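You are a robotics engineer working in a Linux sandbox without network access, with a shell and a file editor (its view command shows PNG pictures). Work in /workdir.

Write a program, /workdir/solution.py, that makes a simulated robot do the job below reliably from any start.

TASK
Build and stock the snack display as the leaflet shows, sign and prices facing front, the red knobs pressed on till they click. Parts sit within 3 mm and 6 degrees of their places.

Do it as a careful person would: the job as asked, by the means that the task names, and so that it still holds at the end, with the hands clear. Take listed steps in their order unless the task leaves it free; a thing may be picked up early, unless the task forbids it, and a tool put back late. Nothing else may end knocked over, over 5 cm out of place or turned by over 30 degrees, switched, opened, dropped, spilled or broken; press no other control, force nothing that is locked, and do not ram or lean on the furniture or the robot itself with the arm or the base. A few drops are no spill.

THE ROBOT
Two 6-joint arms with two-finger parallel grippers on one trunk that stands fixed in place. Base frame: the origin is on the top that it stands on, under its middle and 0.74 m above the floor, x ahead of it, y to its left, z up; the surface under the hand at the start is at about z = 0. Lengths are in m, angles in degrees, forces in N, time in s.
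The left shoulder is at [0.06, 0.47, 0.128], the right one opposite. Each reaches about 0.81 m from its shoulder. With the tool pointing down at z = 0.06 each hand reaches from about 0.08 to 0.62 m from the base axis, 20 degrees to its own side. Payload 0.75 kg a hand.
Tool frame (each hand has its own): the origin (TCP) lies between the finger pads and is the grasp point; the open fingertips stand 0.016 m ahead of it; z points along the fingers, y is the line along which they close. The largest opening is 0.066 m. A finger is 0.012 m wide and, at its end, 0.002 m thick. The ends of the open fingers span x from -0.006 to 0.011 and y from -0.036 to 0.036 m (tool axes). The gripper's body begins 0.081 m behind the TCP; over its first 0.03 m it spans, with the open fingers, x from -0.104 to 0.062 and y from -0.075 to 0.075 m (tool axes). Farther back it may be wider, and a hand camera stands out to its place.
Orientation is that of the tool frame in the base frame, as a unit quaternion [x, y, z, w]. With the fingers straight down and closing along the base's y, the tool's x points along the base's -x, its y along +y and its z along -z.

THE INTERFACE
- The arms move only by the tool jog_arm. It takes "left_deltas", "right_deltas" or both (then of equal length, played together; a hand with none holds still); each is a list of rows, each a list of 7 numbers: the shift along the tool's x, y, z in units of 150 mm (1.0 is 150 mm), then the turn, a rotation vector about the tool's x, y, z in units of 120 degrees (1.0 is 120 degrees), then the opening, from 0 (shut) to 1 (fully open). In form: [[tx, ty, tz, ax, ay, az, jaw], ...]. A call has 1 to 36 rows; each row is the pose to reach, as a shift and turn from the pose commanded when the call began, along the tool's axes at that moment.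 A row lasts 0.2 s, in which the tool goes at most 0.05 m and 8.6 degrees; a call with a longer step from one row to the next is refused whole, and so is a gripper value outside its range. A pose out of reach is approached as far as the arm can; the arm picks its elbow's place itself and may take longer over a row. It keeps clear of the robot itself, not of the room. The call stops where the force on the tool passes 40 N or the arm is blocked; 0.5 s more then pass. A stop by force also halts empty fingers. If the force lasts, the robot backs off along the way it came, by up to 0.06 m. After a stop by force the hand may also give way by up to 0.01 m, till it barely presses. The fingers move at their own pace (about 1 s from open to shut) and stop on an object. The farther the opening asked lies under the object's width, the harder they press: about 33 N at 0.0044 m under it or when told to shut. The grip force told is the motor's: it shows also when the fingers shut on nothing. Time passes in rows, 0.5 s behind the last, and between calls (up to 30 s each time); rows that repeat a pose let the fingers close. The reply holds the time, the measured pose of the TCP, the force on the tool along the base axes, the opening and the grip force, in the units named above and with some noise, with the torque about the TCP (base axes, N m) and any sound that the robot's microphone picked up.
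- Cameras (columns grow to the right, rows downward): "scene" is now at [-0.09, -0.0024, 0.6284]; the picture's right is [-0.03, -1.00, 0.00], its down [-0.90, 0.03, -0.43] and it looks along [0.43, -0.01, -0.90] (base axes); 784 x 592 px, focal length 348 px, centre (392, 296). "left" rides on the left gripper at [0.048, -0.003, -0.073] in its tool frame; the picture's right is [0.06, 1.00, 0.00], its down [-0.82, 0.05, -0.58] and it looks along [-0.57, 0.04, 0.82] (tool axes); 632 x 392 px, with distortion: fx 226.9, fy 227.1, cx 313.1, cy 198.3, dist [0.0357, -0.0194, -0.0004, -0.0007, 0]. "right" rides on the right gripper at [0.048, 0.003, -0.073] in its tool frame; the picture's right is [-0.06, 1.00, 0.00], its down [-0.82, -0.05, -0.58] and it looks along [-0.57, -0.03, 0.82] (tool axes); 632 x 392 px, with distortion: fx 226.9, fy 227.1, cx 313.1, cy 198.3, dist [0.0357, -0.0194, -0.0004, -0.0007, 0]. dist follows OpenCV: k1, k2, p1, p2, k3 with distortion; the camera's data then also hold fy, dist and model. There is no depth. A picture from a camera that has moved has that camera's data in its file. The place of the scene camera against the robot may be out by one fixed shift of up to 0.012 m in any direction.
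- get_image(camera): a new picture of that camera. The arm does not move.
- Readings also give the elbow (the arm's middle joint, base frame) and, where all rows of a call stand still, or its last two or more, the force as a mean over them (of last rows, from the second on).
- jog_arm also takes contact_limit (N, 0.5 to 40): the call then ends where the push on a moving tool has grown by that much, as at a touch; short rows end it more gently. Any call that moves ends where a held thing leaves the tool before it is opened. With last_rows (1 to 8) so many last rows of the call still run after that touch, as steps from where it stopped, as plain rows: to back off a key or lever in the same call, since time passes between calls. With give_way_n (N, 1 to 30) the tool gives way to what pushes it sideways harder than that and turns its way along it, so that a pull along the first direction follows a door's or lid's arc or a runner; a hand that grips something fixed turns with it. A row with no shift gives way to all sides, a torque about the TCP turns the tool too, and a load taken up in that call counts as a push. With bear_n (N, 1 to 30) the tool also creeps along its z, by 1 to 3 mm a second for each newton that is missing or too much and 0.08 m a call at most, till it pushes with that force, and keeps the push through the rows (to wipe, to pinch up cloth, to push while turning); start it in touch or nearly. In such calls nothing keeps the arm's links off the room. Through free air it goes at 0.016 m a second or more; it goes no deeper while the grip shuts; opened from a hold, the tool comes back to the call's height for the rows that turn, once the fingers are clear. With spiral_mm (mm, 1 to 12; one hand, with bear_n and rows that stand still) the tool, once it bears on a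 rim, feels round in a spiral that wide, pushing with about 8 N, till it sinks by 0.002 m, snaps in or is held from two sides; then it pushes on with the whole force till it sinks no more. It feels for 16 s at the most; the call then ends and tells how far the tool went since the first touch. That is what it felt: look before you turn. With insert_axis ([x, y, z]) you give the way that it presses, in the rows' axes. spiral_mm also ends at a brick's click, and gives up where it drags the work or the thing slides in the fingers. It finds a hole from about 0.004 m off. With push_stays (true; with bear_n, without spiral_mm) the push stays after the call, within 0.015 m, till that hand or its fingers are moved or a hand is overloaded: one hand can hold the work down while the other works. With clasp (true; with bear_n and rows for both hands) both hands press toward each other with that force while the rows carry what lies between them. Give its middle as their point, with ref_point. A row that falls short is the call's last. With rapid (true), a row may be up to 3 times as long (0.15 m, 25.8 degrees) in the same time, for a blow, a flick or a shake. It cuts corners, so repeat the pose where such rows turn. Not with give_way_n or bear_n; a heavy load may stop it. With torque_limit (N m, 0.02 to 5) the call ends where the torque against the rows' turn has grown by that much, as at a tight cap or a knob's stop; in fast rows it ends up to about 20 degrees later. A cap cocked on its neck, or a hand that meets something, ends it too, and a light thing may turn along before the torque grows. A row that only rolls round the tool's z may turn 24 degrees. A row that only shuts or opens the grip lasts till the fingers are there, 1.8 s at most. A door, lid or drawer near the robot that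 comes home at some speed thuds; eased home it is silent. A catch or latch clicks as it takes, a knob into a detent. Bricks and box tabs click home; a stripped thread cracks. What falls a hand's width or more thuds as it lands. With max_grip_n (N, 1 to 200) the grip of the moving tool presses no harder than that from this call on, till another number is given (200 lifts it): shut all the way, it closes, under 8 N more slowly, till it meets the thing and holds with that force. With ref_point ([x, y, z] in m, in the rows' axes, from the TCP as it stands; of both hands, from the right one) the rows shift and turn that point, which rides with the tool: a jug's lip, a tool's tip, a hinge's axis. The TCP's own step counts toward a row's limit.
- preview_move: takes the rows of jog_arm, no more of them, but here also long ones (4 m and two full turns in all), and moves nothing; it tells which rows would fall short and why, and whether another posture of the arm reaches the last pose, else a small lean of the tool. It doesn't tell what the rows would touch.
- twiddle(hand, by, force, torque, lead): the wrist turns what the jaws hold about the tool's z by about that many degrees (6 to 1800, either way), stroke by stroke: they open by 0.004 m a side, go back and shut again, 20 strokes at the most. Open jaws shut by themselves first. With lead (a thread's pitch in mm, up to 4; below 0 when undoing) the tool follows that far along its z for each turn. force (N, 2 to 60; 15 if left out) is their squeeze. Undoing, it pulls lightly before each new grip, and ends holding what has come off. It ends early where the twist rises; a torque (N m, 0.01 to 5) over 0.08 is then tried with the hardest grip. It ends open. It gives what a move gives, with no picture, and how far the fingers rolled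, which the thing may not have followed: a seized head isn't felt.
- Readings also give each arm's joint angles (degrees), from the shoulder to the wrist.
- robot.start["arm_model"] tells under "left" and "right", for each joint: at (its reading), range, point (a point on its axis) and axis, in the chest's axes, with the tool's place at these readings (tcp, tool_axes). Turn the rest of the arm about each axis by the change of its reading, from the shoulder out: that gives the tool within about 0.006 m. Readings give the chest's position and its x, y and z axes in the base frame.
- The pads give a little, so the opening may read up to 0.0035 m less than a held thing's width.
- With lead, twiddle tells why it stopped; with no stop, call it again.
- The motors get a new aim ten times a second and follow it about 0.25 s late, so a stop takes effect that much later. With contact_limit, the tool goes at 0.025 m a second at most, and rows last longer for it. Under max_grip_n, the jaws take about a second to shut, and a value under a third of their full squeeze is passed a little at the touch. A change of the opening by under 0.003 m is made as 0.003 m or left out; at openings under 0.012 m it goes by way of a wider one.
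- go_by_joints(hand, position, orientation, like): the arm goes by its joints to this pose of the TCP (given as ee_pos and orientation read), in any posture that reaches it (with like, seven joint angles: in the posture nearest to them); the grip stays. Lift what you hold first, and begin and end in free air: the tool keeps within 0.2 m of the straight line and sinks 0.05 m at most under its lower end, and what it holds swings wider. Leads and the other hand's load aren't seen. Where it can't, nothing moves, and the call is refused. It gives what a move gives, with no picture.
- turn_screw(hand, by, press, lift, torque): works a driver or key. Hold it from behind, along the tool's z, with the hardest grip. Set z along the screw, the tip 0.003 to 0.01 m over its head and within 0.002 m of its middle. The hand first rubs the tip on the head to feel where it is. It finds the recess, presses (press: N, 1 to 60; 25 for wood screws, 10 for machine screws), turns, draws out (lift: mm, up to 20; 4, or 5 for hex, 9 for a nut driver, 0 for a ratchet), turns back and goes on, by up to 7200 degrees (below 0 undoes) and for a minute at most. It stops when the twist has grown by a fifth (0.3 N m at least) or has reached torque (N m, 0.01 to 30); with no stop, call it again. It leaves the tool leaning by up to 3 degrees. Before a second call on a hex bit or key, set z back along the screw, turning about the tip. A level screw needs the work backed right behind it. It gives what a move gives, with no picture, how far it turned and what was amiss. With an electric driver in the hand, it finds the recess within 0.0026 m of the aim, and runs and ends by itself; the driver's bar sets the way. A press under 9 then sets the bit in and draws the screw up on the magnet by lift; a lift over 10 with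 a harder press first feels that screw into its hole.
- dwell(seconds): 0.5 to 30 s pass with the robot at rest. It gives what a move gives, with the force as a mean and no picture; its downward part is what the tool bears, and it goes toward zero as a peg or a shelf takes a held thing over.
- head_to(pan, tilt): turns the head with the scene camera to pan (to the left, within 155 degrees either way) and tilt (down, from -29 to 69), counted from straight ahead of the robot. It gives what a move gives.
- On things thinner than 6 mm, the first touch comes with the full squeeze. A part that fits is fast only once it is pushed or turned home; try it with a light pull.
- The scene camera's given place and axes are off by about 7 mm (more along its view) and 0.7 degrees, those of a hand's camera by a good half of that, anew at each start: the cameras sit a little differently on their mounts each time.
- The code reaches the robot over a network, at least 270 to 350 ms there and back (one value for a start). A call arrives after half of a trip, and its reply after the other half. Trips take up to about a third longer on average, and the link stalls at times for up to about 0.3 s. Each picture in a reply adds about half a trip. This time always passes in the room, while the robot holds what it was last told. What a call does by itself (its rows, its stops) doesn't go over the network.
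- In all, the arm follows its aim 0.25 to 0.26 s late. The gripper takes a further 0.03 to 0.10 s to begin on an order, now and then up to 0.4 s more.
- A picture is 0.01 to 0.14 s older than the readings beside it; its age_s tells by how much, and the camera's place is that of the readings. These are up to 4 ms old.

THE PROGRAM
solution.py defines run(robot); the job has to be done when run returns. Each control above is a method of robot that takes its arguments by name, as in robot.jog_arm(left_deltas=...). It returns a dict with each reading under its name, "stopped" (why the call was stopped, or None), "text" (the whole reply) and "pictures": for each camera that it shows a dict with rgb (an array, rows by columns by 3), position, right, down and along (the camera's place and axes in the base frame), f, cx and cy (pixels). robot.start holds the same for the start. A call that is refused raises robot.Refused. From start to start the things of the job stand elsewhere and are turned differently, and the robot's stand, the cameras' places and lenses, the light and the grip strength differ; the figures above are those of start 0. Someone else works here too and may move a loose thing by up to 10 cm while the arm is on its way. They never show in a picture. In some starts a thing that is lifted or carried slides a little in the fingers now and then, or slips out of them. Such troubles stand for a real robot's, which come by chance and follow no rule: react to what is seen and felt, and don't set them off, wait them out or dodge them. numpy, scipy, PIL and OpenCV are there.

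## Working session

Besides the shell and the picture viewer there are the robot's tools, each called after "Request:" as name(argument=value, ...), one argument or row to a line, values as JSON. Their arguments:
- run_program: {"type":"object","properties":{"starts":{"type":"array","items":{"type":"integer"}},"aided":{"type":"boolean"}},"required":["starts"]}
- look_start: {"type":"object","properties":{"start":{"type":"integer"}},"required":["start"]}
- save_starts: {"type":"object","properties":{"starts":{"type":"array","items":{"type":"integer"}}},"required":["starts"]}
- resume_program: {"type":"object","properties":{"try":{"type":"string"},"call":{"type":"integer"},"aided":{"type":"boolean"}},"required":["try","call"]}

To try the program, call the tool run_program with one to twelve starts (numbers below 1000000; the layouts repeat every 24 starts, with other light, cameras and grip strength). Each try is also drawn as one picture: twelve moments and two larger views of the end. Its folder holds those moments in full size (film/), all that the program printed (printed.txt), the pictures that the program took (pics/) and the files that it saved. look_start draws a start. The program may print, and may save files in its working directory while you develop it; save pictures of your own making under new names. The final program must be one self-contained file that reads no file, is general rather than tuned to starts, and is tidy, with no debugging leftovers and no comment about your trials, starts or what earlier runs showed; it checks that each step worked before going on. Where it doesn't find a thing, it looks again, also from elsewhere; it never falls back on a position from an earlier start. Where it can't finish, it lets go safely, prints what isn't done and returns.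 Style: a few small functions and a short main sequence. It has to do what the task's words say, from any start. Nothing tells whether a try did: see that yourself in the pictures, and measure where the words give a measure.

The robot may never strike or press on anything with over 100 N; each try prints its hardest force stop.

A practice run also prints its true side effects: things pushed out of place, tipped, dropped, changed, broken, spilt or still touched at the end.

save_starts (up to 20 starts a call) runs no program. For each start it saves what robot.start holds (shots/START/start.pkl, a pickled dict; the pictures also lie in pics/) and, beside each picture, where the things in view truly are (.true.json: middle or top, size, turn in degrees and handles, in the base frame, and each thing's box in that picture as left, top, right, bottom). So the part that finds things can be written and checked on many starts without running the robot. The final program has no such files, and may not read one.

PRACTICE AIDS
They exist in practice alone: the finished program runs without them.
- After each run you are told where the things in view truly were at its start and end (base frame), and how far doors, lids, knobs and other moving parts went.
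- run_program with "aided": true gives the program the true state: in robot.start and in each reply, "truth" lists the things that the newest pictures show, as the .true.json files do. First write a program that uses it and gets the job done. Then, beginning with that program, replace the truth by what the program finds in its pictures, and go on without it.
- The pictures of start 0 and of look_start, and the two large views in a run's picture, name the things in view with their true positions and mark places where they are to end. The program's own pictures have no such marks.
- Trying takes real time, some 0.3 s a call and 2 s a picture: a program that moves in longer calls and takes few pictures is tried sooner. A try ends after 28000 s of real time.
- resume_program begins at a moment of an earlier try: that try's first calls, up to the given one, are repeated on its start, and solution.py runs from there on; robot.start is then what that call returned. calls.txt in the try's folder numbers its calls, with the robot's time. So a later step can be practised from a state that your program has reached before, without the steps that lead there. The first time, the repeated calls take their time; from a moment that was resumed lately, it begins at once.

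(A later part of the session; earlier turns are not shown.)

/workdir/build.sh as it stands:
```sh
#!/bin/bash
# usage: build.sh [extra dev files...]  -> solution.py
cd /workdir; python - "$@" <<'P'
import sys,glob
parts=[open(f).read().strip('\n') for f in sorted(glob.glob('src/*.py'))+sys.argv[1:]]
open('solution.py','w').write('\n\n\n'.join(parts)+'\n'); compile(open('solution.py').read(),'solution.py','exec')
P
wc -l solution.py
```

```bash
cd /workdir && cat /tmp/mock1.out; ls runs/028_start61/state*.pkl | xargs -n1 basename | tr '\n' ' '; echo "028_start61 913" > dev/RESUME; ls dev; cat dev/only.py
```

```text
state0021.pkl state0151.pkl state0268.pkl state0321.pkl state0361.pkl state0389.pkl state0431.pkl state0462.pkl state0499.pkl state0528.pkl state0555.pkl state0584.pkl state0609.pkl state0648.pkl state0685.pkl state0791.pkl state0868.pkl state0913.pkl state0966.pkl state0994.pkl state1047.pkl state1066.pkl state1070.pkl state1073.pkl state1076.pkl state1079.pkl state1082.pkl KEEP
RESUME
log.py
only.py
selfcol.py
steep.py
steps.py
ONLY = dict(line.strip().split(':') for line in open('/workdir/dev/ONLY')) if os.path.exists('/workdir/dev/ONLY') else {}
def only_build(self):
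    kinds = ONLY.get(os.getcwd().split('start')[-1], ONLY.get('*', '')).split()
    for seat in self.seats:
        if not seat.part and (any(k in seat.name for k in kinds) or not kinds):
            self.persist(self.install, seat, tries=3)
Job.build = only_build
```

Request:
resume_program(
  try="028_start61",
  call=913,
)

```text
start 61: the program ran to its end; ended at 2427 s after 217 calls; force stops 0; side effects: none; picture: runs/029_start61/film.png
truly, at the start (base frame, m): display plinth middle [0.347, 0.038, 0.018], turned 171.0 degrees; riser middle [0.167, -0.073, 0.027], turned 96.0 degrees; bag shelf middle [0.333, 0.464, 0.012], turned 87.0 degrees; pink mini bag middle [0.22, -0.135, 0.04], turned 127.0 degrees; green mini bag middle [0.279, -0.266, 0.04], turned 108.0 degrees; blue mini bag middle [0.363, -0.238, 0.04], turned -86.0 degrees; sign mast middle [0.466, -0.131, 0.104], turned -92.0 degrees; riser middle [0.638, 0.112, 0.027], turned 47.0 degrees; bag shelf middle [0.412, 0.219, 0.012], turned -3.0 degrees; pink mini bag middle [0.421, -0.352, 0.04], turned -146.0 degrees; green mini bag middle [0.105, -0.076, 0.04], turned 55.0 degrees; blue mini bag middle [0.333, -0.127, 0.04], turned -67.0 degrees; sign mast middle [0.488, -0.192, 0.104], turned -90.0 degrees; header sign middle [0.509, 0.363, 0.028], turned 44.0 degrees; pink price tag middle [0.199, -0.375, 0.016], turned -97.0 degrees; green price tag middle [0.413, -0.293, 0.016], turned 82.0 degrees
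truly, at the end (base frame, m): display plinth middle [0.347, 0.038, 0.018], turned 171.0 degrees; riser middle [0.45, -0.001, 0.049], turned 140.0 degrees; bag shelf middle [0.344, 0.014, 0.074], turned 172.0 degrees; pink mini bag middle [0.41, 0.005, 0.11], turned 172.0 degrees; green mini bag middle [0.344, 0.014, 0.11], turned -8.0 degrees; blue mini bag middle [0.279, 0.023, 0.11], turned -8.0 degrees; sign mast middle [0.432, -0.053, 0.114], turned -59.0 degrees; riser middle [0.237, 0.03, 0.049], turned -73.0 degrees; bag shelf middle [0.353, 0.074, 0.034], turned -8.0 degrees; pink mini bag middle [0.417, 0.065, 0.07], turned 172.0 degrees; green mini bag middle [0.353, 0.074, 0.07], turned 172.0 degrees; blue mini bag middle [0.288, 0.083, 0.07], turned -8.0 degrees; sign mast middle [0.238, -0.025, 0.114], turned -23.0 degrees; header sign middle [0.335, -0.039, 0.178], turned 172.0 degrees; pink price tag middle [0.424, 0.109, 0.026], turned 172.0 degrees; green price tag middle [0.359, 0.119, 0.026], turned 171.0 degrees
Trouble: the green bag does not sit in its place
Trouble: the green bag is not where it was
The display is built and stocked.
```

```bash
cd /workdir && cat /tmp/mock1.out; grep -v "^ *[0-9]* *[0-9.]*    \(look\|grip\|approached\|roll\)" runs/029_start61/log.txt | cut -c1-170 | head -70
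```

```text
The display is built and stocked.
MOCK sim 1199 s, 459 calls, 207 pictures, cpu 258 s
header[1.8, 80.3, 151.0] shelf[0.8, 24.8, 62.0] shelf[0.7, -35.0, 22.0] bag[-64.9, -35.0, 30.0] bag[-64.3, 25.0, 70.0] bag[1.6, 26.0, 70.0] bag[0.0, -34.9, 30.0] bag[66.8, 25.9, 70.0] bag[65.9, -34.5, 30.0] tag[-67.3, -81.9, 10.0] tag[-0.7, -82.8, 10.0] tag[65.0, -79.8, 10.0] knob[-98.0, 77.4, 208.0] knob[96.8, 77.5, 208.0] mast[-99.3, 79.4, 10.0] mast[97.4, 78.0, 10.0] riser[-108.4, 24.8, 22.0] riser[109.4, 24.0, 22.0]
 913    0.0 glance
 914    0.0    sits [-0.3  0.  -1.6 -0.3 -0.   0.1] True
 914    0.0 ===== lower blue bag
 914    0.0    sits [-74.7 201.3 -29.6   0.    0.1 -59. ] False
 915 1942.7 pick blue bag [ 332. -128.   40.] right w52@0,76 lean-10 cost6.9
 918 1947.4    vote green tag 1.29  
 922 1956.2    vote green tag 1.37  
 922 1956.2    in hand [-0.3  0.4 -1.8  0.6  0.1 -0.1]
 922 1956.2 insert [ 4.5 -4.5  8.7 -9.9 -4.5  0. ]
 924 1966.5    probed [20.0, -18.2, 31.0, -10.0, -4.6, -0.0] F [-1.6, -4.3, -1.7] came over
 925 1970.3    probed [4.2, -2.9, 13.5, -9.8, -4.5, -0.1] F [-2.8, -6.9, -2.4] lined up False
 927 1972.2    probed [4.5, -3.3, 10.4, -10.0, -4.3, -0.1] F [-3.1, -7.5, -2.3] lined up True
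 933 1980.2    probed [0.2, -1.0, -8.1, -1.0, -0.2, 0.8] F [-4.5, -9.3, -2.4] rolled True
 935 1983.4    probed [-0.9, 0.6, -14.6, -0.2, -0.3, 0.2] F [-3.6, -6.9, -1.9] sunk True
 935 1983.4 leave; in hand [-0.2  1.  -1.5  0.6  0.  -0.1]
 938 1988.7    sits [-0.6  0.8  0.7  0.4  0.  -0.1] True
 938 1988.7 glance
 939 1988.7    sits [-0.   0.6  0.  -0.3 -0.  -0. ] True
 939 1988.7 RECHECK lower green bag 5
 945 2009.7    vote blue tag 0.62  
 945 2009.7    vote pink tag 0.67  
 945 2009.7    sits [  1.1  -9.  -22.3  26.7  -5.    7.5] False
 948 2021.0    vote blue tag 0.59  
 948 2021.0    sits [  1.6 -12.1 -15.5  60.1 -15.7  17.9] False
 948 2021.0    sits [  1.6 -12.1 -15.5  60.1 -15.7  17.9] False
 948 2021.0 TROUBLE in verify : the green bag does not sit in its place
 948 2021.0 recover
 948 2021.0 glance
 949 2021.0    detect green bag 0 [360. 119.  33.] up [0.4 0.8 0.5]
 951 2031.2 glance
 952 2031.2    detect green bag 0 [360. 119.  33.] up [0.4 0.8 0.5]
 952 2031.2 glance
 953 2031.2    detect green bag 0 [360. 119.  33.] up [0.4 0.8 0.5]
 953 2031.2    sits [-0.2  0.2 -1.2  0.2  0.1  0.3] True
 953 2031.2 ===== lower green bag
 953 2031.2    sits [  1.2 -12.1 -15.5  60.1 -15.7  17.9] False
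 953 2031.2 pick green bag [360. 119.  33.] left w52@0,75 lean-30 cost2.3
 956 2040.2    vote blue tag 1.25  
 956 2040.2 TROUBLE in pick : the green bag is not where it was
 956 2040.2 recover
 956 2040.2 glance
 957 2040.2    detect green bag 0.46 [369. 122.  35.] up [-0.  1.  0.]
 958 2048.2 glance
 959 2048.2 search green bag
 961 2053.0    detect green bag 0.75 [363. 131.  39.] up [-0.   0.9 -0.5]
 963 2059.3    detect green bag 0 [363. 131.  39.] up [-0.   0.9 -0.5]
 965 2067.9    vote blue tag 0.93  
 965 2067.9    detect green bag 0.86 [363. 131.  35.] up [-0.   0.9 -0.5]
 968 2080.4    detect green bag 0 [363. 131.  39.] up [ 0.   0.9 -0.5]
 968 2080.4 glance
 969 2080.4    sits [-0.1 -0.  -1.  -0.3 -0.2  0.3] True
 969 2080.4 ===== lower green bag
 969 2080.4    sits [ -2.5 -24.5  28.8 121.4  -0.1   0.1] False
 969 2080.4 pick pink tag [322. 167.  16.] left w14@1,33 lean-10 cost1.7 to [0.52 0.28]
 979 2106.1    in hand [-0.4 -0.2 -0.1  0.2 -0.   0.3]
 979 2106.1 set down
 986 2120.6 pick green bag [363. 130.  38.] left w52@0,72 lean60 cost7.8
 990 2130.1    vote blue tag 1.1  
 996 2143.2    in hand [-0.4 -1.7 -2.2  0.6  0.  -0.1]
 996 2143.2 insert [-4.5  4.5 11.6 16.5  7.5  0. ]
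 999 2153.7    probed [-1.3, -22.6, 93.4, 17.7, 8.8, 0.1] F [0.8, 0.3, -0.7] came over
1000 2158.1    probed [-4.6, 5.6, 25.6, 16.7, 8.4, -0.3] F [-1.8, 2.0, -1.7] lined up False
1002 2159.7    probed [-5.1, 3.4, 14.0, 17.1, 7.9, -0.3] F [-3.0, 1.4, -0.4] lined up False
1004 2163.3    probed [-5.9, 4.1, 8.7, 16.5, 7.3, 0.1] F [-1.4, 2.1, -2.2] lined up False
1006 2166.4    probed [-4.3, 3.7, 5.7, 16.2, 7.3, 0.2] F [-1.0, 0.9, -2.7] lined up False
1012 2174.6    probed [-2.2, -0.9, -6.4, 1.2, 0.7, 0.0] F [-3.8, 2.8, 0.7] rolled True
1014 2178.1    probed [-3.0, 0.2, -13.6, 1.1, 0.6, 0.3] F [-3.7, 3.7, 0.6] sunk True
1014 2178.1 leave; in hand [-0.2 -3.7 -1.  -1.8 -0.1  0. ]
1017 2183.6    sits [-0.9 -0.5  1.2 -0.1 -0.  -0.1] True
1017 2183.6 ===== prepare
```

View /workdir/runs/029_start61/film.png

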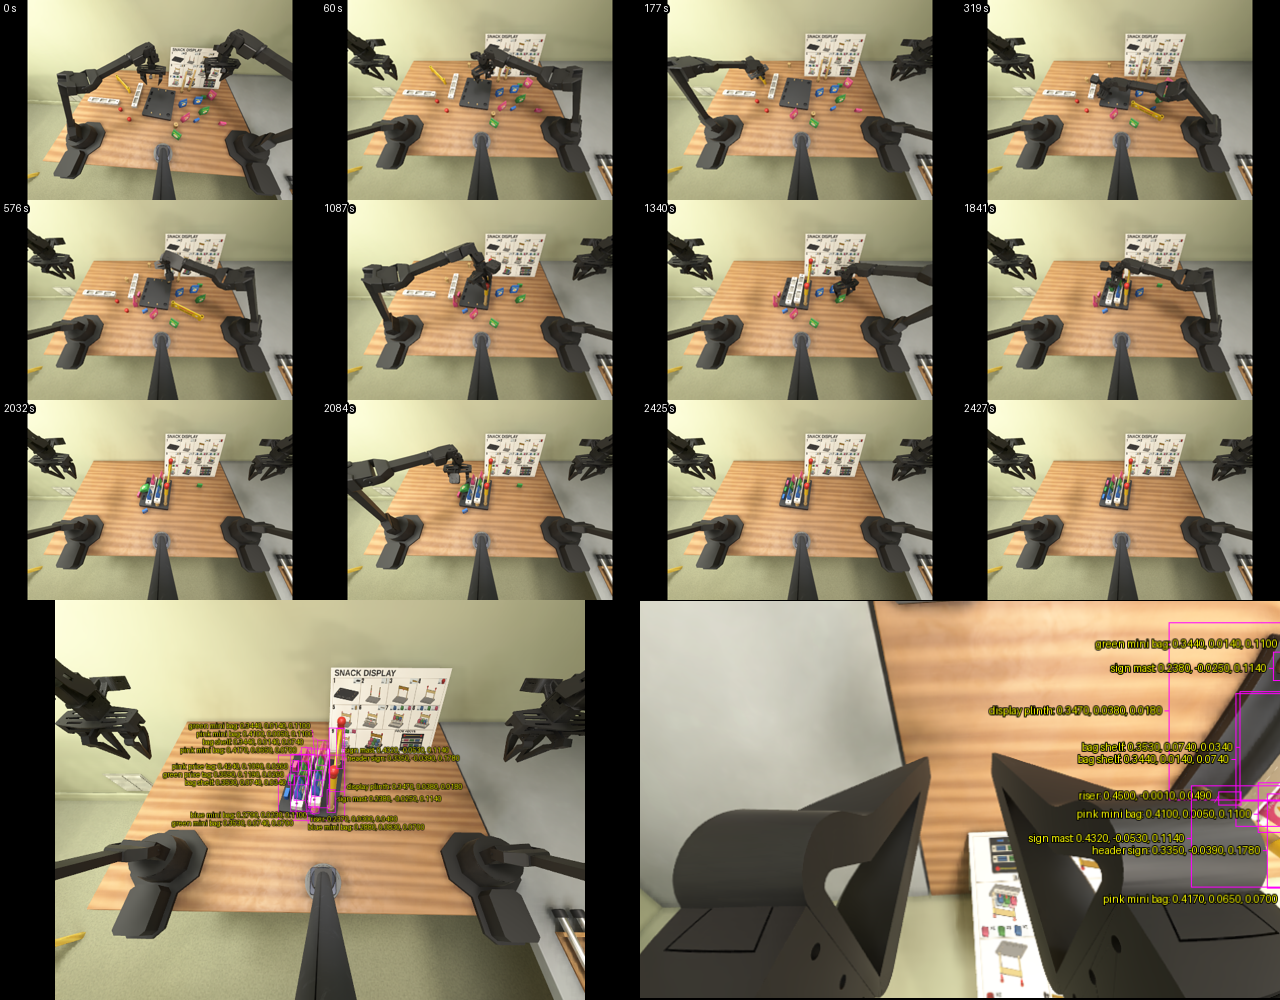

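```bash
cd /workdir && rm -f dev/RESUME && ./build.sh dev/log.py && rm -rf src_030 && cp -r src src_030 && df -h /workdir | tail -1
```

```text
2401 solution.py
/dev/vda        252G   11G   71G  14% /
```

Request:
run_program(
  starts=[72,73,74,75,76,77,78,79,80,81,82,83],
)

```text
start 72: the program ran to its end; ended at 1371 s after 641 calls; force stops 0; side effects: none; picture: runs/030_start72/film.png
truly, at the start (base frame, m): display plinth middle [0.348, -0.066, 0.018], turned -87.0 degrees; riser middle [0.176, 0.012, 0.027], turned -144.0 degrees; bag shelf middle [0.004, 0.265, 0.012], turned 115.0 degrees; pink mini bag middle [0.245, -0.288, 0.04], turned 56.0 degrees; green mini bag middle [0.335, -0.424, 0.04], turned -132.0 degrees; blue mini bag middle [0.097, -0.302, 0.04], turned 164.0 degrees; sign mast middle [0.422, -0.231, 0.104], turned -82.0 degrees; riser middle [0.082, -0.051, 0.027], turned 103.0 degrees; bag shelf middle [0.311, 0.359, 0.012], turned -77.0 degrees; pink mini bag middle [0.415, -0.43, 0.04], turned -34.0 degrees; green mini bag middle [0.154, -0.201, 0.04], turned 37.0 degrees; blue mini bag middle [0.259, -0.453, 0.04], turned 123.0 degrees; sign mast middle [0.425, -0.349, 0.104], turned -67.0 degrees; header sign middle [0.5, 0.264, 0.028], turned 81.0 degrees; pink price tag middle [0.382, -0.518, 0.016], turned 153.0 degrees; green price tag middle [0.266, -0.365, 0.016], turned 44.0 degrees
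truly, at the end (base frame, m): display plinth middle [0.348, -0.066, 0.018], turned -87.0 degrees; riser middle [0.366, 0.043, 0.049], turned -90.0 degrees; bag shelf middle [0.372, -0.065, 0.074], turned -87.0 degrees; pink mini bag middle [0.308, -0.004, 0.07], turned -87.0 degrees; green mini bag middle [0.371, -0.064, 0.11], turned 92.0 degrees; blue mini bag middle [0.316, -0.135, 0.07], turned 93.0 degrees; sign mast middle [0.421, 0.036, 0.114], turned 48.0 degrees; riser middle [0.378, -0.173, 0.049], turned -91.0 degrees; bag shelf middle [0.313, -0.069, 0.034], turned 93.0 degrees; pink mini bag middle [0.368, 0.002, 0.11], turned -87.0 degrees; green mini bag middle [0.313, -0.069, 0.07], turned -87.0 degrees; blue mini bag middle [0.375, -0.13, 0.11], turned -88.0 degrees; sign mast middle [0.432, -0.159, 0.114], turned -25.0 degrees; header sign middle [0.427, -0.061, 0.178], turned -87.0 degrees; pink price tag middle [0.263, -0.005, 0.026], turned -87.0 degrees; green price tag middle [0.267, -0.07, 0.026], turned -87.0 degrees
Trouble: the knob is not where it was
The display is built and stocked.

start 73: the program ran to its end; ended at 1778 s after 847 calls; force stops 0; side effects: none; picture: runs/030_start73/film.png
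truly, at the start (base frame, m): display plinth middle [0.39, 0.008, 0.018], turned -89.0 degrees; riser middle [0.173, 0.304, 0.027], turned -127.0 degrees; bag shelf middle [0.369, 0.336, 0.012], turned 93.0 degrees; pink mini bag middle [0.358, -0.31, 0.04], turned -100.0 degrees; green mini bag middle [0.224, -0.48, 0.04], turned -107.0 degrees; blue mini bag middle [0.215, 0.075, 0.04], turned -166.0 degrees; sign mast middle [0.391, -0.165, 0.104], turned -89.0 degrees; riser middle [0.072, 0.113, 0.027], turned -174.0 degrees; bag shelf middle [0.58, 0.22, 0.012], turned -105.0 degrees; pink mini bag middle [0.464, -0.289, 0.04], turned 16.0 degrees; green mini bag middle [0.064, -0.282, 0.04], turned 15.0 degrees; blue mini bag middle [0.185, -0.272, 0.04], turned 166.0 degrees; sign mast middle [0.439, -0.2, 0.104], turned -78.0 degrees; header sign middle [0.467, 0.365, 0.028], turned 103.0 degrees; pink price tag middle [0.368, -0.242, 0.016], turned 48.0 degrees; green price tag middle [0.32, -0.178, 0.016], turned -166.0 degrees
truly, at the end (base frame, m): display plinth middle [0.39, 0.008, 0.018], turned -89.0 degrees; riser middle [0.413, 0.116, 0.049], turned 135.0 degrees; bag shelf middle [0.354, 0.008, 0.034], turned -90.0 degrees; pink mini bag middle [0.354, 0.075, 0.07], turned 90.0 degrees; green mini bag middle [0.414, 0.008, 0.11], turned 91.0 degrees; blue mini bag middle [0.415, -0.058, 0.11], turned 91.0 degrees; sign mast middle [0.467, 0.107, 0.114], turned -14.0 degrees; riser middle [0.416, -0.099, 0.049], turned -46.0 degrees; bag shelf middle [0.414, 0.009, 0.074], turned -89.0 degrees; pink mini bag middle [0.413, 0.075, 0.11], turned -89.0 degrees; green mini bag middle [0.353, 0.008, 0.07], turned 90.0 degrees; blue mini bag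 middle [0.354, -0.057, 0.07], turned -89.0 degrees; sign mast middle [0.469, -0.088, 0.114], turned -45.0 degrees; header sign middle [0.469, 0.009, 0.178], turned -89.0 degrees; pink price tag middle [0.308, 0.073, 0.026], turned -89.0 degrees; green price tag middle [0.308, 0.007, 0.026], turned -89.0 degrees
Trouble: the pink bag has shifted in the fingers
Trouble: the right arm cannot reach that far
The display is built and stocked.

start 74: the program ran to its end; ended at 1474 s after 703 calls; force stops 0; side effects: none; picture: runs/030_start74/film.png
truly, at the start (base frame, m): display plinth middle [0.269, -0.06, 0.018], turned -4.0 degrees; riser middle [0.243, 0.206, 0.027], turned -19.0 degrees; bag shelf middle [0.322, 0.232, 0.012], turned -90.0 degrees; pink mini bag middle [0.501, -0.072, 0.04], turned -100.0 degrees; green mini bag middle [0.336, -0.376, 0.04], turned 175.0 degrees; blue mini bag middle [0.528, 0.019, 0.04], turned -53.0 degrees; sign mast middle [0.443, -0.209, 0.104], turned -111.0 degrees; riser middle [0.389, 0.097, 0.027], turned 178.0 degrees; bag shelf middle [0.404, 0.259, 0.012], turned -91.0 degrees; pink mini bag middle [0.136, -0.246, 0.04], turned 104.0 degrees; green mini bag middle [0.473, -0.438, 0.04], turned -145.0 degrees; blue mini bag middle [0.212, -0.494, 0.04], turned 85.0 degrees; sign mast middle [0.484, -0.281, 0.104], turned -79.0 degrees; header sign middle [0.526, 0.341, 0.028], turned 48.0 degrees; pink price tag middle [0.362, -0.234, 0.016], turned 151.0 degrees; green price tag middle [0.436, -0.259, 0.016], turned -77.0 degrees
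truly, at the end (base frame, m): display plinth middle [0.269, -0.06, 0.018], turned -4.0 degrees; riser middle [0.379, -0.043, 0.049], turned 114.0 degrees; bag shelf middle [0.271, -0.036, 0.074], turned -3.0 degrees; pink mini bag middle [0.202, -0.091, 0.07], turned -4.0 degrees; green mini bag middle [0.268, -0.096, 0.07], turned -3.0 degrees; blue mini bag middle [0.338, -0.04, 0.11], turned -3.0 degrees; sign mast middle [0.176, 0.024, 0.114], turned 56.0 degrees; riser middle [0.163, -0.029, 0.049], turned -111.0 degrees; bag shelf middle [0.267, -0.095, 0.034], turned 176.0 degrees; pink mini bag middle [0.206, -0.033, 0.11], turned -3.0 degrees; green mini bag middle [0.272, -0.036, 0.11], turned -3.0 degrees; blue mini bag middle [0.334, -0.099, 0.07], turned -4.0 degrees; sign mast middle [0.372, 0.011, 0.114], turned 77.0 degrees; header sign middle [0.274, 0.018, 0.178], turned -4.0 degrees; pink price tag middle [0.198, -0.137, 0.026], turned -4.0 degrees; green price tag middle [0.264, -0.141, 0.026], turned -4.0 degrees
The display is built and stocked.

start 75: the program ran to its end; ended at 1618 s after 762 calls; force stops 0; side effects: none; picture: runs/030_start75/film.png
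truly, at the start (base frame, m): display plinth middle [0.387, 0.062, 0.018], turned -100.0 degrees; riser middle [0.201, 0.075, 0.027], turned 141.0 degrees; bag shelf middle [0.327, 0.359, 0.012], turned -92.0 degrees; pink mini bag middle [0.178, -0.201, 0.04], turned -143.0 degrees; green mini bag middle [0.215, -0.322, 0.04], turned 75.0 degrees; blue mini bag middle [0.262, -0.417, 0.04], turned 99.0 degrees; sign mast middle [0.491, -0.168, 0.104], turned -61.0 degrees; riser middle [0.474, 0.253, 0.027], turned -90.0 degrees; bag shelf middle [0.394, 0.372, 0.012], turned -92.0 degrees; pink mini bag middle [0.475, -0.264, 0.04], turned -94.0 degrees; green mini bag middle [0.385, -0.144, 0.04], turned -143.0 degrees; blue mini bag middle [0.31, -0.273, 0.04], turned 43.0 degrees; sign mast middle [0.413, -0.202, 0.104], turned -59.0 degrees; header sign middle [0.588, 0.367, 0.028], turned -45.0 degrees; pink price tag middle [0.195, -0.13, 0.016], turned 55.0 degrees; green price tag middle [0.345, -0.355, 0.016], turned -44.0 degrees
truly, at the end (base frame, m): display plinth middle [0.387, 0.062, 0.018], turned -100.0 degrees; riser middle [0.392, -0.049, 0.049], turned 27.0 degrees; bag shelf middle [0.409, 0.058, 0.074], turned 80.0 degrees; pink mini bag middle [0.362, 0.133, 0.07], turned 81.0 degrees; green mini bag middle [0.351, 0.068, 0.07], turned 80.0 degrees; blue mini bag middle [0.341, 0.003, 0.07], turned -99.0 degrees; sign mast middle [0.448, -0.048, 0.114], turned 55.0 degrees; riser middle [0.428, 0.164, 0.049], turned -62.0 degrees; bag shelf middle [0.351, 0.067, 0.034], turned -99.0 degrees; pink mini bag middle [0.42, 0.122, 0.11], turned -100.0 degrees; green mini bag middle [0.409, 0.057, 0.11], turned -100.0 degrees; blue mini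 bag middle [0.399, -0.007, 0.11], turned -99.0 degrees; sign mast middle [0.48, 0.145, 0.114], turned 159.0 degrees; header sign middle [0.464, 0.048, 0.178], turned -100.0 degrees; pink price tag middle [0.317, 0.14, 0.026], turned -100.0 degrees; green price tag middle [0.306, 0.075, 0.026], turned -100.0 degrees
Trouble: the mast does not go in
The display is built and stocked.

start 76: the program ran to its end; ended at 1617 s after 752 calls; force stops 0; side effects: none; picture: runs/030_start76/film.png
truly, at the start (base frame, m): display plinth middle [0.321, 0.014, 0.018], turned 91.0 degrees; riser middle [-0.014, 0.2, 0.027], turned 104.0 degrees; bag shelf middle [0.29, 0.289, 0.012], turned -89.0 degrees; pink mini bag middle [0.024, -0.287, 0.04], turned 159.0 degrees; green mini bag middle [0.175, -0.244, 0.04], turned 162.0 degrees; blue mini bag middle [0.245, -0.466, 0.04], turned 89.0 degrees; sign mast middle [0.382, -0.239, 0.104], turned -115.0 degrees; riser middle [0.138, 0.047, 0.027], turned 63.0 degrees; bag shelf middle [0.385, 0.334, 0.012], turned 98.0 degrees; pink mini bag middle [0.268, -0.303, 0.04], turned 162.0 degrees; green mini bag middle [0.378, -0.319, 0.04], turned 178.0 degrees; blue mini bag middle [0.158, -0.081, 0.04], turned 103.0 degrees; sign mast middle [0.327, -0.221, 0.104], turned -105.0 degrees; header sign middle [0.546, 0.22, 0.028], turned 97.0 degrees; pink price tag middle [0.095, -0.232, 0.016], turned -7.0 degrees; green price tag middle [0.09, -0.021, 0.016], turned 113.0 degrees
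truly, at the end (base frame, m): display plinth middle [0.321, 0.014, 0.018], turned 91.0 degrees; riser middle [0.295, 0.121, 0.049], turned 136.0 degrees; bag shelf middle [0.297, 0.013, 0.074], turned -89.0 degrees; pink mini bag middle [0.358, -0.052, 0.07], turned 91.0 degrees; green mini bag middle [0.356, 0.015, 0.07], turned 91.0 degrees; blue mini bag middle [0.356, 0.08, 0.07], turned 91.0 degrees; sign mast middle [0.241, 0.11, 0.114], turned -99.0 degrees; riser middle [0.299, -0.095, 0.049], turned 97.0 degrees; bag shelf middle [0.357, 0.014, 0.034], turned -89.0 degrees; pink mini bag middle [0.299, -0.054, 0.11], turned 91.0 degrees; green mini bag middle [0.298, 0.013, 0.11], turned -89.0 degrees; blue mini bag middle [0.297, 0.079, 0.11], turned 91.0 degrees; sign mast middle [0.245, -0.086, 0.114], turned 42.0 degrees; header sign middle [0.243, 0.011, 0.178], turned 91.0 degrees; pink price tag middle [0.405, -0.05, 0.026], turned 91.0 degrees; green price tag middle [0.403, 0.016, 0.026], turned 91.0 degrees
The display is built and stocked.

start 77: the program ran to its end; ended at 1490 s after 699 calls; force stops 0; side effects: none; picture: runs/030_start77/film.png
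truly, at the start (base frame, m): display plinth middle [0.277, 0.057, 0.018], turned -80.0 degrees; riser middle [0.081, 0.29, 0.027], turned 139.0 degrees; bag shelf middle [0.227, 0.367, 0.012], turned -91.0 degrees; pink mini bag middle [0.345, -0.39, 0.04], turned -135.0 degrees; green mini bag middle [0.23, -0.303, 0.04], turned 80.0 degrees; blue mini bag middle [0.374, -0.278, 0.04], turned 176.0 degrees; sign mast middle [0.308, -0.127, 0.104], turned -108.0 degrees; riser middle [0.029, 0.115, 0.027], turned 176.0 degrees; bag shelf middle [0.327, 0.402, 0.012], turned -88.0 degrees; pink mini bag middle [0.135, -0.177, 0.04], turned -105.0 degrees; green mini bag middle [0.023, -0.25, 0.04], turned -94.0 degrees; blue mini bag middle [0.271, -0.404, 0.04], turned 55.0 degrees; sign mast middle [0.318, -0.177, 0.104], turned -111.0 degrees; header sign middle [0.478, 0.261, 0.028], turned -113.0 degrees; pink price tag middle [0.094, 0.037, 0.016], turned -33.0 degrees; green price tag middle [0.193, -0.184, 0.016], turned -84.0 degrees
truly, at the end (base frame, m): display plinth middle [0.277, 0.057, 0.018], turned -80.0 degrees; riser middle [0.282, 0.167, 0.049], turned -99.0 degrees; bag shelf middle [0.3, 0.061, 0.074], turned 100.0 degrees; pink mini bag middle [0.231, 0.116, 0.07], turned 100.0 degrees; green mini bag middle [0.3, 0.061, 0.11], turned -80.0 degrees; blue mini bag middle [0.311, -0.005, 0.11], turned -80.0 degrees; sign mast middle [0.337, 0.167, 0.114], turned -123.0 degrees; riser middle [0.319, -0.046, 0.049], turned -60.0 degrees; bag shelf middle [0.242, 0.051, 0.034], turned 100.0 degrees; pink mini bag middle [0.288, 0.126, 0.11], turned -80.0 degrees; green mini bag middle [0.242, 0.052, 0.07], turned 100.0 degrees; blue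 mini bag middle [0.254, -0.014, 0.07], turned -80.0 degrees; sign mast middle [0.371, -0.026, 0.114], turned -134.0 degrees; header sign middle [0.354, 0.07, 0.178], turned -80.0 degrees; pink price tag middle [0.185, 0.107, 0.026], turned -80.0 degrees; green price tag middle [0.197, 0.043, 0.026], turned -80.0 degrees
The display is built and stocked.

start 78: the program ran to its end; ended at 1709 s after 818 calls; force stops 0; side effects: none; picture: runs/030_start78/film.png
truly, at the start (base frame, m): display plinth middle [0.335, 0.017, 0.018], turned -88.0 degrees; riser middle [0.035, 0.114, 0.027], turned -40.0 degrees; bag shelf middle [0.27, 0.323, 0.012], turned -88.0 degrees; pink mini bag middle [0.336, -0.269, 0.04], turned -123.0 degrees; green mini bag middle [0.03, -0.266, 0.04], turned 89.0 degrees; blue mini bag middle [0.246, -0.194, 0.04], turned 143.0 degrees; sign mast middle [0.336, -0.153, 0.104], turned -89.0 degrees; riser middle [0.151, -0.061, 0.027], turned 129.0 degrees; bag shelf middle [0.367, 0.309, 0.012], turned -87.0 degrees; pink mini bag middle [0.095, -0.318, 0.04], turned -94.0 degrees; green mini bag middle [0.183, -0.351, 0.04], turned 48.0 degrees; blue mini bag middle [0.094, -0.176, 0.04], turned 32.0 degrees; sign mast middle [0.417, -0.19, 0.104], turned -96.0 degrees; header sign middle [0.524, 0.257, 0.028], turned 34.0 degrees; pink price tag middle [0.284, -0.438, 0.016], turned 39.0 degrees; green price tag middle [0.175, 0.111, 0.016], turned 92.0 degrees
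truly, at the end (base frame, m): display plinth middle [0.335, 0.017, 0.018], turned -88.0 degrees; riser middle [0.363, -0.089, 0.049], turned 79.0 degrees; bag shelf middle [0.358, 0.019, 0.074], turned 92.0 degrees; pink mini bag middle [0.355, 0.085, 0.11], turned 92.0 degrees; green mini bag middle [0.299, 0.017, 0.07], turned -88.0 degrees; blue mini bag middle [0.301, -0.049, 0.07], turned -88.0 degrees; sign mast middle [0.409, 0.118, 0.114], turned -87.0 degrees; riser middle [0.354, 0.126, 0.049], turned -33.0 degrees; bag shelf middle [0.299, 0.016, 0.034], turned 92.0 degrees; pink mini bag middle [0.296, 0.082, 0.07], turned 92.0 degrees; green mini bag middle [0.358, 0.018, 0.11], turned -88.0 degrees; blue mini bag middle [0.36, -0.048, 0.11], turned -88.0 degrees; sign mast middle [0.417, -0.077, 0.114], turned -94.0 degrees; header sign middle [0.413, 0.02, 0.178], turned -88.0 degrees; pink price tag middle [0.25, 0.08, 0.026], turned -88.0 degrees; green price tag middle [0.253, 0.014, 0.026], turned -88.0 degrees
Trouble: the left arm cannot reach that far
Trouble: the blue bag does not go in
The display is built and stocked.

start 79: the program ran to its end; ended at 1509 s after 677 calls; force stops 0; side effects: none; picture: runs/030_start79/film.png
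truly, at the start (base frame, m): display plinth middle [0.415, 0.09, 0.018], turned -178.0 degrees; riser middle [0.187, 0.16, 0.027], turned 61.0 degrees; bag shelf middle [0.332, 0.361, 0.012], turned -92.0 degrees; pink mini bag middle [0.175, 0.03, 0.04], turned -152.0 degrees; green mini bag middle [0.301, -0.384, 0.04], turned 116.0 degrees; blue mini bag middle [0.338, -0.092, 0.04], turned 71.0 degrees; sign mast middle [0.417, -0.096, 0.104], turned -83.0 degrees; riser middle [0.224, 0.227, 0.027], turned 175.0 degrees; bag shelf middle [0.424, 0.353, 0.012], turned -91.0 degrees; pink mini bag middle [0.447, -0.4, 0.04], turned -67.0 degrees; green mini bag middle [0.479, -0.271, 0.04], turned -68.0 degrees; blue mini bag middle [0.245, -0.03, 0.04], turned -77.0 degrees; sign mast middle [0.361, -0.181, 0.104], turned -112.0 degrees; header sign middle [0.543, 0.357, 0.028], turned 90.0 degrees; pink price tag middle [0.074, -0.109, 0.016], turned -33.0 degrees; green price tag middle [0.107, 0.034, 0.016], turned -161.0 degrees
truly, at the end (base frame, m): display plinth middle [0.415, 0.09, 0.018], turned -178.0 degrees; riser middle [0.308, 0.062, 0.049], turned -137.0 degrees; bag shelf middle [0.416, 0.067, 0.074], turned 2.0 degrees; pink mini bag middle [0.48, 0.128, 0.07], turned 2.0 degrees; green mini bag middle [0.414, 0.126, 0.07], turned 2.0 degrees; blue mini bag middle [0.349, 0.064, 0.11], turned -178.0 degrees; sign mast middle [0.515, 0.015, 0.114], turned 5.0 degrees; bag shelf middle [0.414, 0.126, 0.034], turned 2.0 degrees; pink mini bag middle [0.481, 0.069, 0.11], turned 2.0 degrees; green mini bag middle [0.415, 0.066, 0.11], turned 2.0 degrees; blue mini bag middle [0.349, 0.124, 0.07], turned -178.0 degrees; sign mast middle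 [0.32, 0.008, 0.114], turned -103.0 degrees; header sign middle [0.418, 0.012, 0.178], turned -178.0 degrees; pink price tag middle [0.478, 0.174, 0.026], turned -178.0 degrees; green price tag middle [0.412, 0.171, 0.026], turned -178.0 degrees; blue price tag middle [0.346, 0.169, 0.026], turned -178.0 degrees
The display is built and stocked.

start 80: the program ran to its end; ended at 1244 s after 602 calls; force stops 0; side effects: none; picture: runs/030_start80/film.png
truly, at the start (base frame, m): display plinth middle [0.292, 0.036, 0.018], turned 13.0 degrees; riser middle [0.157, 0.23, 0.027], turned -1.0 degrees; bag shelf middle [0.265, 0.308, 0.012], turned -91.0 degrees; pink mini bag middle [0.346, -0.332, 0.04], turned -15.0 degrees; green mini bag middle [0.34, -0.458, 0.04], turned -42.0 degrees; blue mini bag middle [0.51, 0.0, 0.04], turned -60.0 degrees; sign mast middle [0.372, -0.136, 0.104], turned -106.0 degrees; riser middle [0.514, 0.294, 0.027], turned 172.0 degrees; bag shelf middle [0.342, 0.308, 0.012], turned -90.0 degrees; pink mini bag middle [0.24, -0.352, 0.04], turned -68.0 degrees; green mini bag middle [0.199, -0.211, 0.04], turned 52.0 degrees; blue mini bag middle [0.042, -0.203, 0.04], turned 180.0 degrees; sign mast middle [0.35, -0.276, 0.104], turned -71.0 degrees; header sign middle [0.48, 0.387, 0.028], turned -20.0 degrees; pink price tag middle [0.418, -0.308, 0.016], turned -58.0 degrees; green price tag middle [0.14, -0.162, 0.016], turned -135.0 degrees
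truly, at the end (base frame, m): display plinth middle [0.292, 0.036, 0.018], turned 13.0 degrees; bag shelf middle [0.287, 0.059, 0.074], turned -167.0 degrees; pink mini bag middle [0.223, 0.045, 0.11], turned -167.0 degrees; green mini bag middle [0.3, 0.0, 0.07], turned -167.0 degrees; blue mini bag middle [0.352, 0.075, 0.11], turned 13.0 degrees; sign mast middle [0.37, 0.133, 0.114], turned -123.0 degrees; riser middle [0.181, 0.035, 0.049], turned 77.0 degrees; bag shelf middle [0.3, 0.001, 0.034], turned -167.0 degrees; pink mini bag middle [0.235, -0.014, 0.07], turned -167.0 degrees; green mini bag middle [0.286, 0.06, 0.11], turned 13.0 degrees; blue mini bag middle [0.365, 0.015, 0.07], turned 13.0 degrees; sign mast middle [0.178, 0.09, 0.114], turned -57.0 degrees; header sign middle [0.275, 0.112, 0.178], turned 13.0 degrees; pink price tag middle [0.246, -0.059, 0.026], turned 13.0 degrees; green price tag middle [0.31, -0.044, 0.026], turned 13.0 degrees; blue price tag middle [0.375, -0.029, 0.026], turned 13.0 degrees
The display is built and stocked.

start 81: the program ran to its end; ended at 1570 s after 754 calls; force stops 0; side effects: none; picture: runs/030_start81/film.png
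truly, at the start (base frame, m): display plinth middle [0.359, 0.072, 0.018], turned -91.0 degrees; riser middle [0.164, 0.288, 0.027], turned -64.0 degrees; bag shelf middle [0.318, 0.401, 0.012], turned -86.0 degrees; pink mini bag middle [0.322, -0.352, 0.04], turned -80.0 degrees; green mini bag middle [0.096, 0.022, 0.04], turned -82.0 degrees; blue mini bag middle [0.238, -0.257, 0.04], turned -76.0 degrees; sign mast middle [0.43, -0.103, 0.104], turned -95.0 degrees; riser middle [0.464, 0.318, 0.027], turned 145.0 degrees; bag shelf middle [0.402, 0.378, 0.012], turned -90.0 degrees; pink mini bag middle [0.355, -0.442, 0.04], turned -10.0 degrees; green mini bag middle [0.126, -0.105, 0.04], turned -55.0 degrees; blue mini bag middle [0.44, -0.394, 0.04], turned 117.0 degrees; sign mast middle [0.415, -0.216, 0.104], turned -66.0 degrees; header sign middle [0.612, 0.399, 0.028], turned 91.0 degrees; pink price tag middle [0.269, -0.115, 0.016], turned -48.0 degrees; green price tag middle [0.169, 0.224, 0.016], turned 73.0 degrees
truly, at the end (base frame, m): display plinth middle [0.359, 0.072, 0.018], turned -91.0 degrees; riser middle [0.38, -0.037, 0.049], turned 157.0 degrees; bag shelf middle [0.382, 0.071, 0.074], turned 89.0 degrees; pink mini bag middle [0.383, 0.137, 0.11], turned 89.0 degrees; green mini bag middle [0.322, 0.072, 0.07], turned 89.0 degrees; blue mini bag middle [0.38, 0.006, 0.11], turned 89.0 degrees; sign mast middle [0.44, 0.168, 0.114], turned -119.0 degrees; riser middle [0.385, 0.179, 0.049], turned -67.0 degrees; bag shelf middle [0.323, 0.072, 0.034], turned 89.0 degrees; pink mini bag middle [0.324, 0.138, 0.07], turned 89.0 degrees; green mini bag middle [0.382, 0.07, 0.11], turned 89.0 degrees; blue mini bag middle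 [0.321, 0.006, 0.07], turned 87.0 degrees; sign mast middle [0.435, -0.028, 0.114], turned 70.0 degrees; header sign middle [0.438, 0.07, 0.178], turned -91.0 degrees; pink price tag middle [0.279, 0.14, 0.026], turned -92.0 degrees; green price tag middle [0.277, 0.074, 0.026], turned -91.0 degrees
The display is built and stocked.

start 82: the program ran to its end; ended at 1683 s after 838 calls; force stops 0; side effects: none; picture: runs/030_start82/film.png
truly, at the start (base frame, m): display plinth middle [0.362, -0.012, 0.018], turned -93.0 degrees; riser middle [0.189, 0.213, 0.027], turned -75.0 degrees; bag shelf middle [0.312, 0.319, 0.012], turned 88.0 degrees; pink mini bag middle [0.241, -0.446, 0.04], turned -59.0 degrees; green mini bag middle [0.437, -0.34, 0.04], turned -69.0 degrees; blue mini bag middle [0.07, -0.19, 0.04], turned 119.0 degrees; sign mast middle [0.426, -0.219, 0.104], turned -122.0 degrees; riser middle [0.217, 0.068, 0.027], turned -122.0 degrees; bag shelf middle [0.414, 0.355, 0.012], turned -90.0 degrees; pink mini bag middle [0.268, -0.269, 0.04], turned -107.0 degrees; green mini bag middle [0.512, 0.14, 0.04], turned 53.0 degrees; blue mini bag middle [0.358, -0.258, 0.04], turned 13.0 degrees; sign mast middle [0.456, -0.273, 0.104], turned -74.0 degrees; header sign middle [0.555, 0.352, 0.028], turned 148.0 degrees; pink price tag middle [0.405, -0.465, 0.016], turned -168.0 degrees; green price tag middle [0.371, -0.311, 0.016], turned 131.0 degrees
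truly, at the end (base frame, m): display plinth middle [0.362, -0.012, 0.018], turned -93.0 degrees; riser middle [0.379, -0.121, 0.049], turned 87.0 degrees; bag shelf middle [0.385, -0.014, 0.074], turned -93.0 degrees; pink mini bag middle [0.33, 0.055, 0.07], turned 86.0 degrees; green mini bag middle [0.385, -0.014, 0.11], turned -93.0 degrees; blue mini bag middle [0.321, -0.077, 0.07], turned -94.0 degrees; sign mast middle [0.445, 0.081, 0.114], turned -13.0 degrees; riser middle [0.392, 0.094, 0.049], turned -58.0 degrees; bag shelf middle [0.326, -0.01, 0.034], turned 86.0 degrees; pink mini bag middle [0.388, 0.052, 0.11], turned 87.0 degrees; green mini bag middle [0.325, -0.011, 0.07], turned 87.0 degrees; blue mini bag middle [0.381, -0.079, 0.11], turned -94.0 degrees; sign mast middle [0.434, -0.114, 0.114], turned 71.0 degrees; header sign middle [0.44, -0.016, 0.178], turned -93.0 degrees; pink price tag middle [0.283, 0.058, 0.026], turned -93.0 degrees; green price tag middle [0.28, -0.007, 0.026], turned -93.0 degrees
Trouble: the fingers shut on 0 mm, which is not the shelf
Trouble: the right arm was right hand out of reach, approached as far as the arm can
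The display is built and stocked.

start 83: the program ran to its end; ended at 1527 s after 688 calls; force stops 0; side effects: none; picture: runs/030_start83/film.png
truly, at the start (base frame, m): display plinth middle [0.427, 0.1, 0.018], turned -179.0 degrees; riser middle [0.232, 0.275, 0.027], turned -33.0 degrees; bag shelf middle [0.328, 0.51, 0.012], turned -88.0 degrees; pink mini bag middle [0.296, -0.122, 0.04], turned 55.0 degrees; green mini bag middle [0.438, -0.417, 0.04], turned 34.0 degrees; blue mini bag middle [0.249, 0.007, 0.04], turned 114.0 degrees; sign mast middle [0.4, -0.185, 0.104], turned -72.0 degrees; riser middle [0.498, 0.271, 0.027], turned 56.0 degrees; bag shelf middle [0.414, 0.342, 0.012], turned -92.0 degrees; pink mini bag middle [0.141, -0.336, 0.04], turned 9.0 degrees; green mini bag middle [0.187, -0.192, 0.04], turned 74.0 degrees; blue mini bag middle [0.315, -0.045, 0.04], turned -160.0 degrees; sign mast middle [0.4, -0.081, 0.104], turned -110.0 degrees; header sign middle [0.607, 0.327, 0.028], turned -93.0 degrees; pink price tag middle [0.321, -0.201, 0.016], turned -117.0 degrees; green price tag middle [0.463, -0.079, 0.016], turned -137.0 degrees
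truly, at the end (base frame, m): display plinth middle [0.427, 0.1, 0.018], turned -179.0 degrees; riser middle [0.319, 0.074, 0.049], turned 104.0 degrees; bag shelf middle [0.427, 0.076, 0.074], turned 1.0 degrees; pink mini bag middle [0.493, 0.078, 0.11], turned -178.0 degrees; green mini bag middle [0.427, 0.076, 0.11], turned -179.0 degrees; blue mini bag middle [0.36, 0.074, 0.11], turned 1.0 degrees; sign mast middle [0.33, 0.02, 0.114], turned -72.0 degrees; bag shelf middle [0.427, 0.136, 0.034], turned 1.0 degrees; pink mini bag middle [0.493, 0.136, 0.07], turned 1.0 degrees; green mini bag middle [0.426, 0.137, 0.07], turned -179.0 degrees; blue mini bag middle [0.362, 0.116, 0.07], turned 1.0 degrees; sign mast middle [0.526, 0.023, 0.114], turned -16.0 degrees; header sign middle [0.428, 0.021, 0.178], turned -179.0 degrees; pink price tag middle [0.321, -0.201, 0.016], turned -117.0 degrees; green price tag middle [0.463, -0.079, 0.016], turned -137.0 degrees; blue price tag middle [0.332, -0.321, 0.016], turned -127.0 degrees
Trouble: the mast does not sit in its place
Trouble: the blue bag does not sit in its place
Trouble: no hand can take the blue bag any further
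Trouble: no hand can take the blue bag any further
Trouble: no hand can take the blue bag any further
Trouble: no hand can take the blue bag any further
Trouble: no hand can take the blue bag any further
Trouble: no hand can take the blue bag any further
Trouble: no hand can take the blue bag any further
Trouble: no hand can take the blue bag any further
Trouble: no hand can take the blue bag any further
Not in place: lower blue bag, pink tag, green tag, blue tag
```

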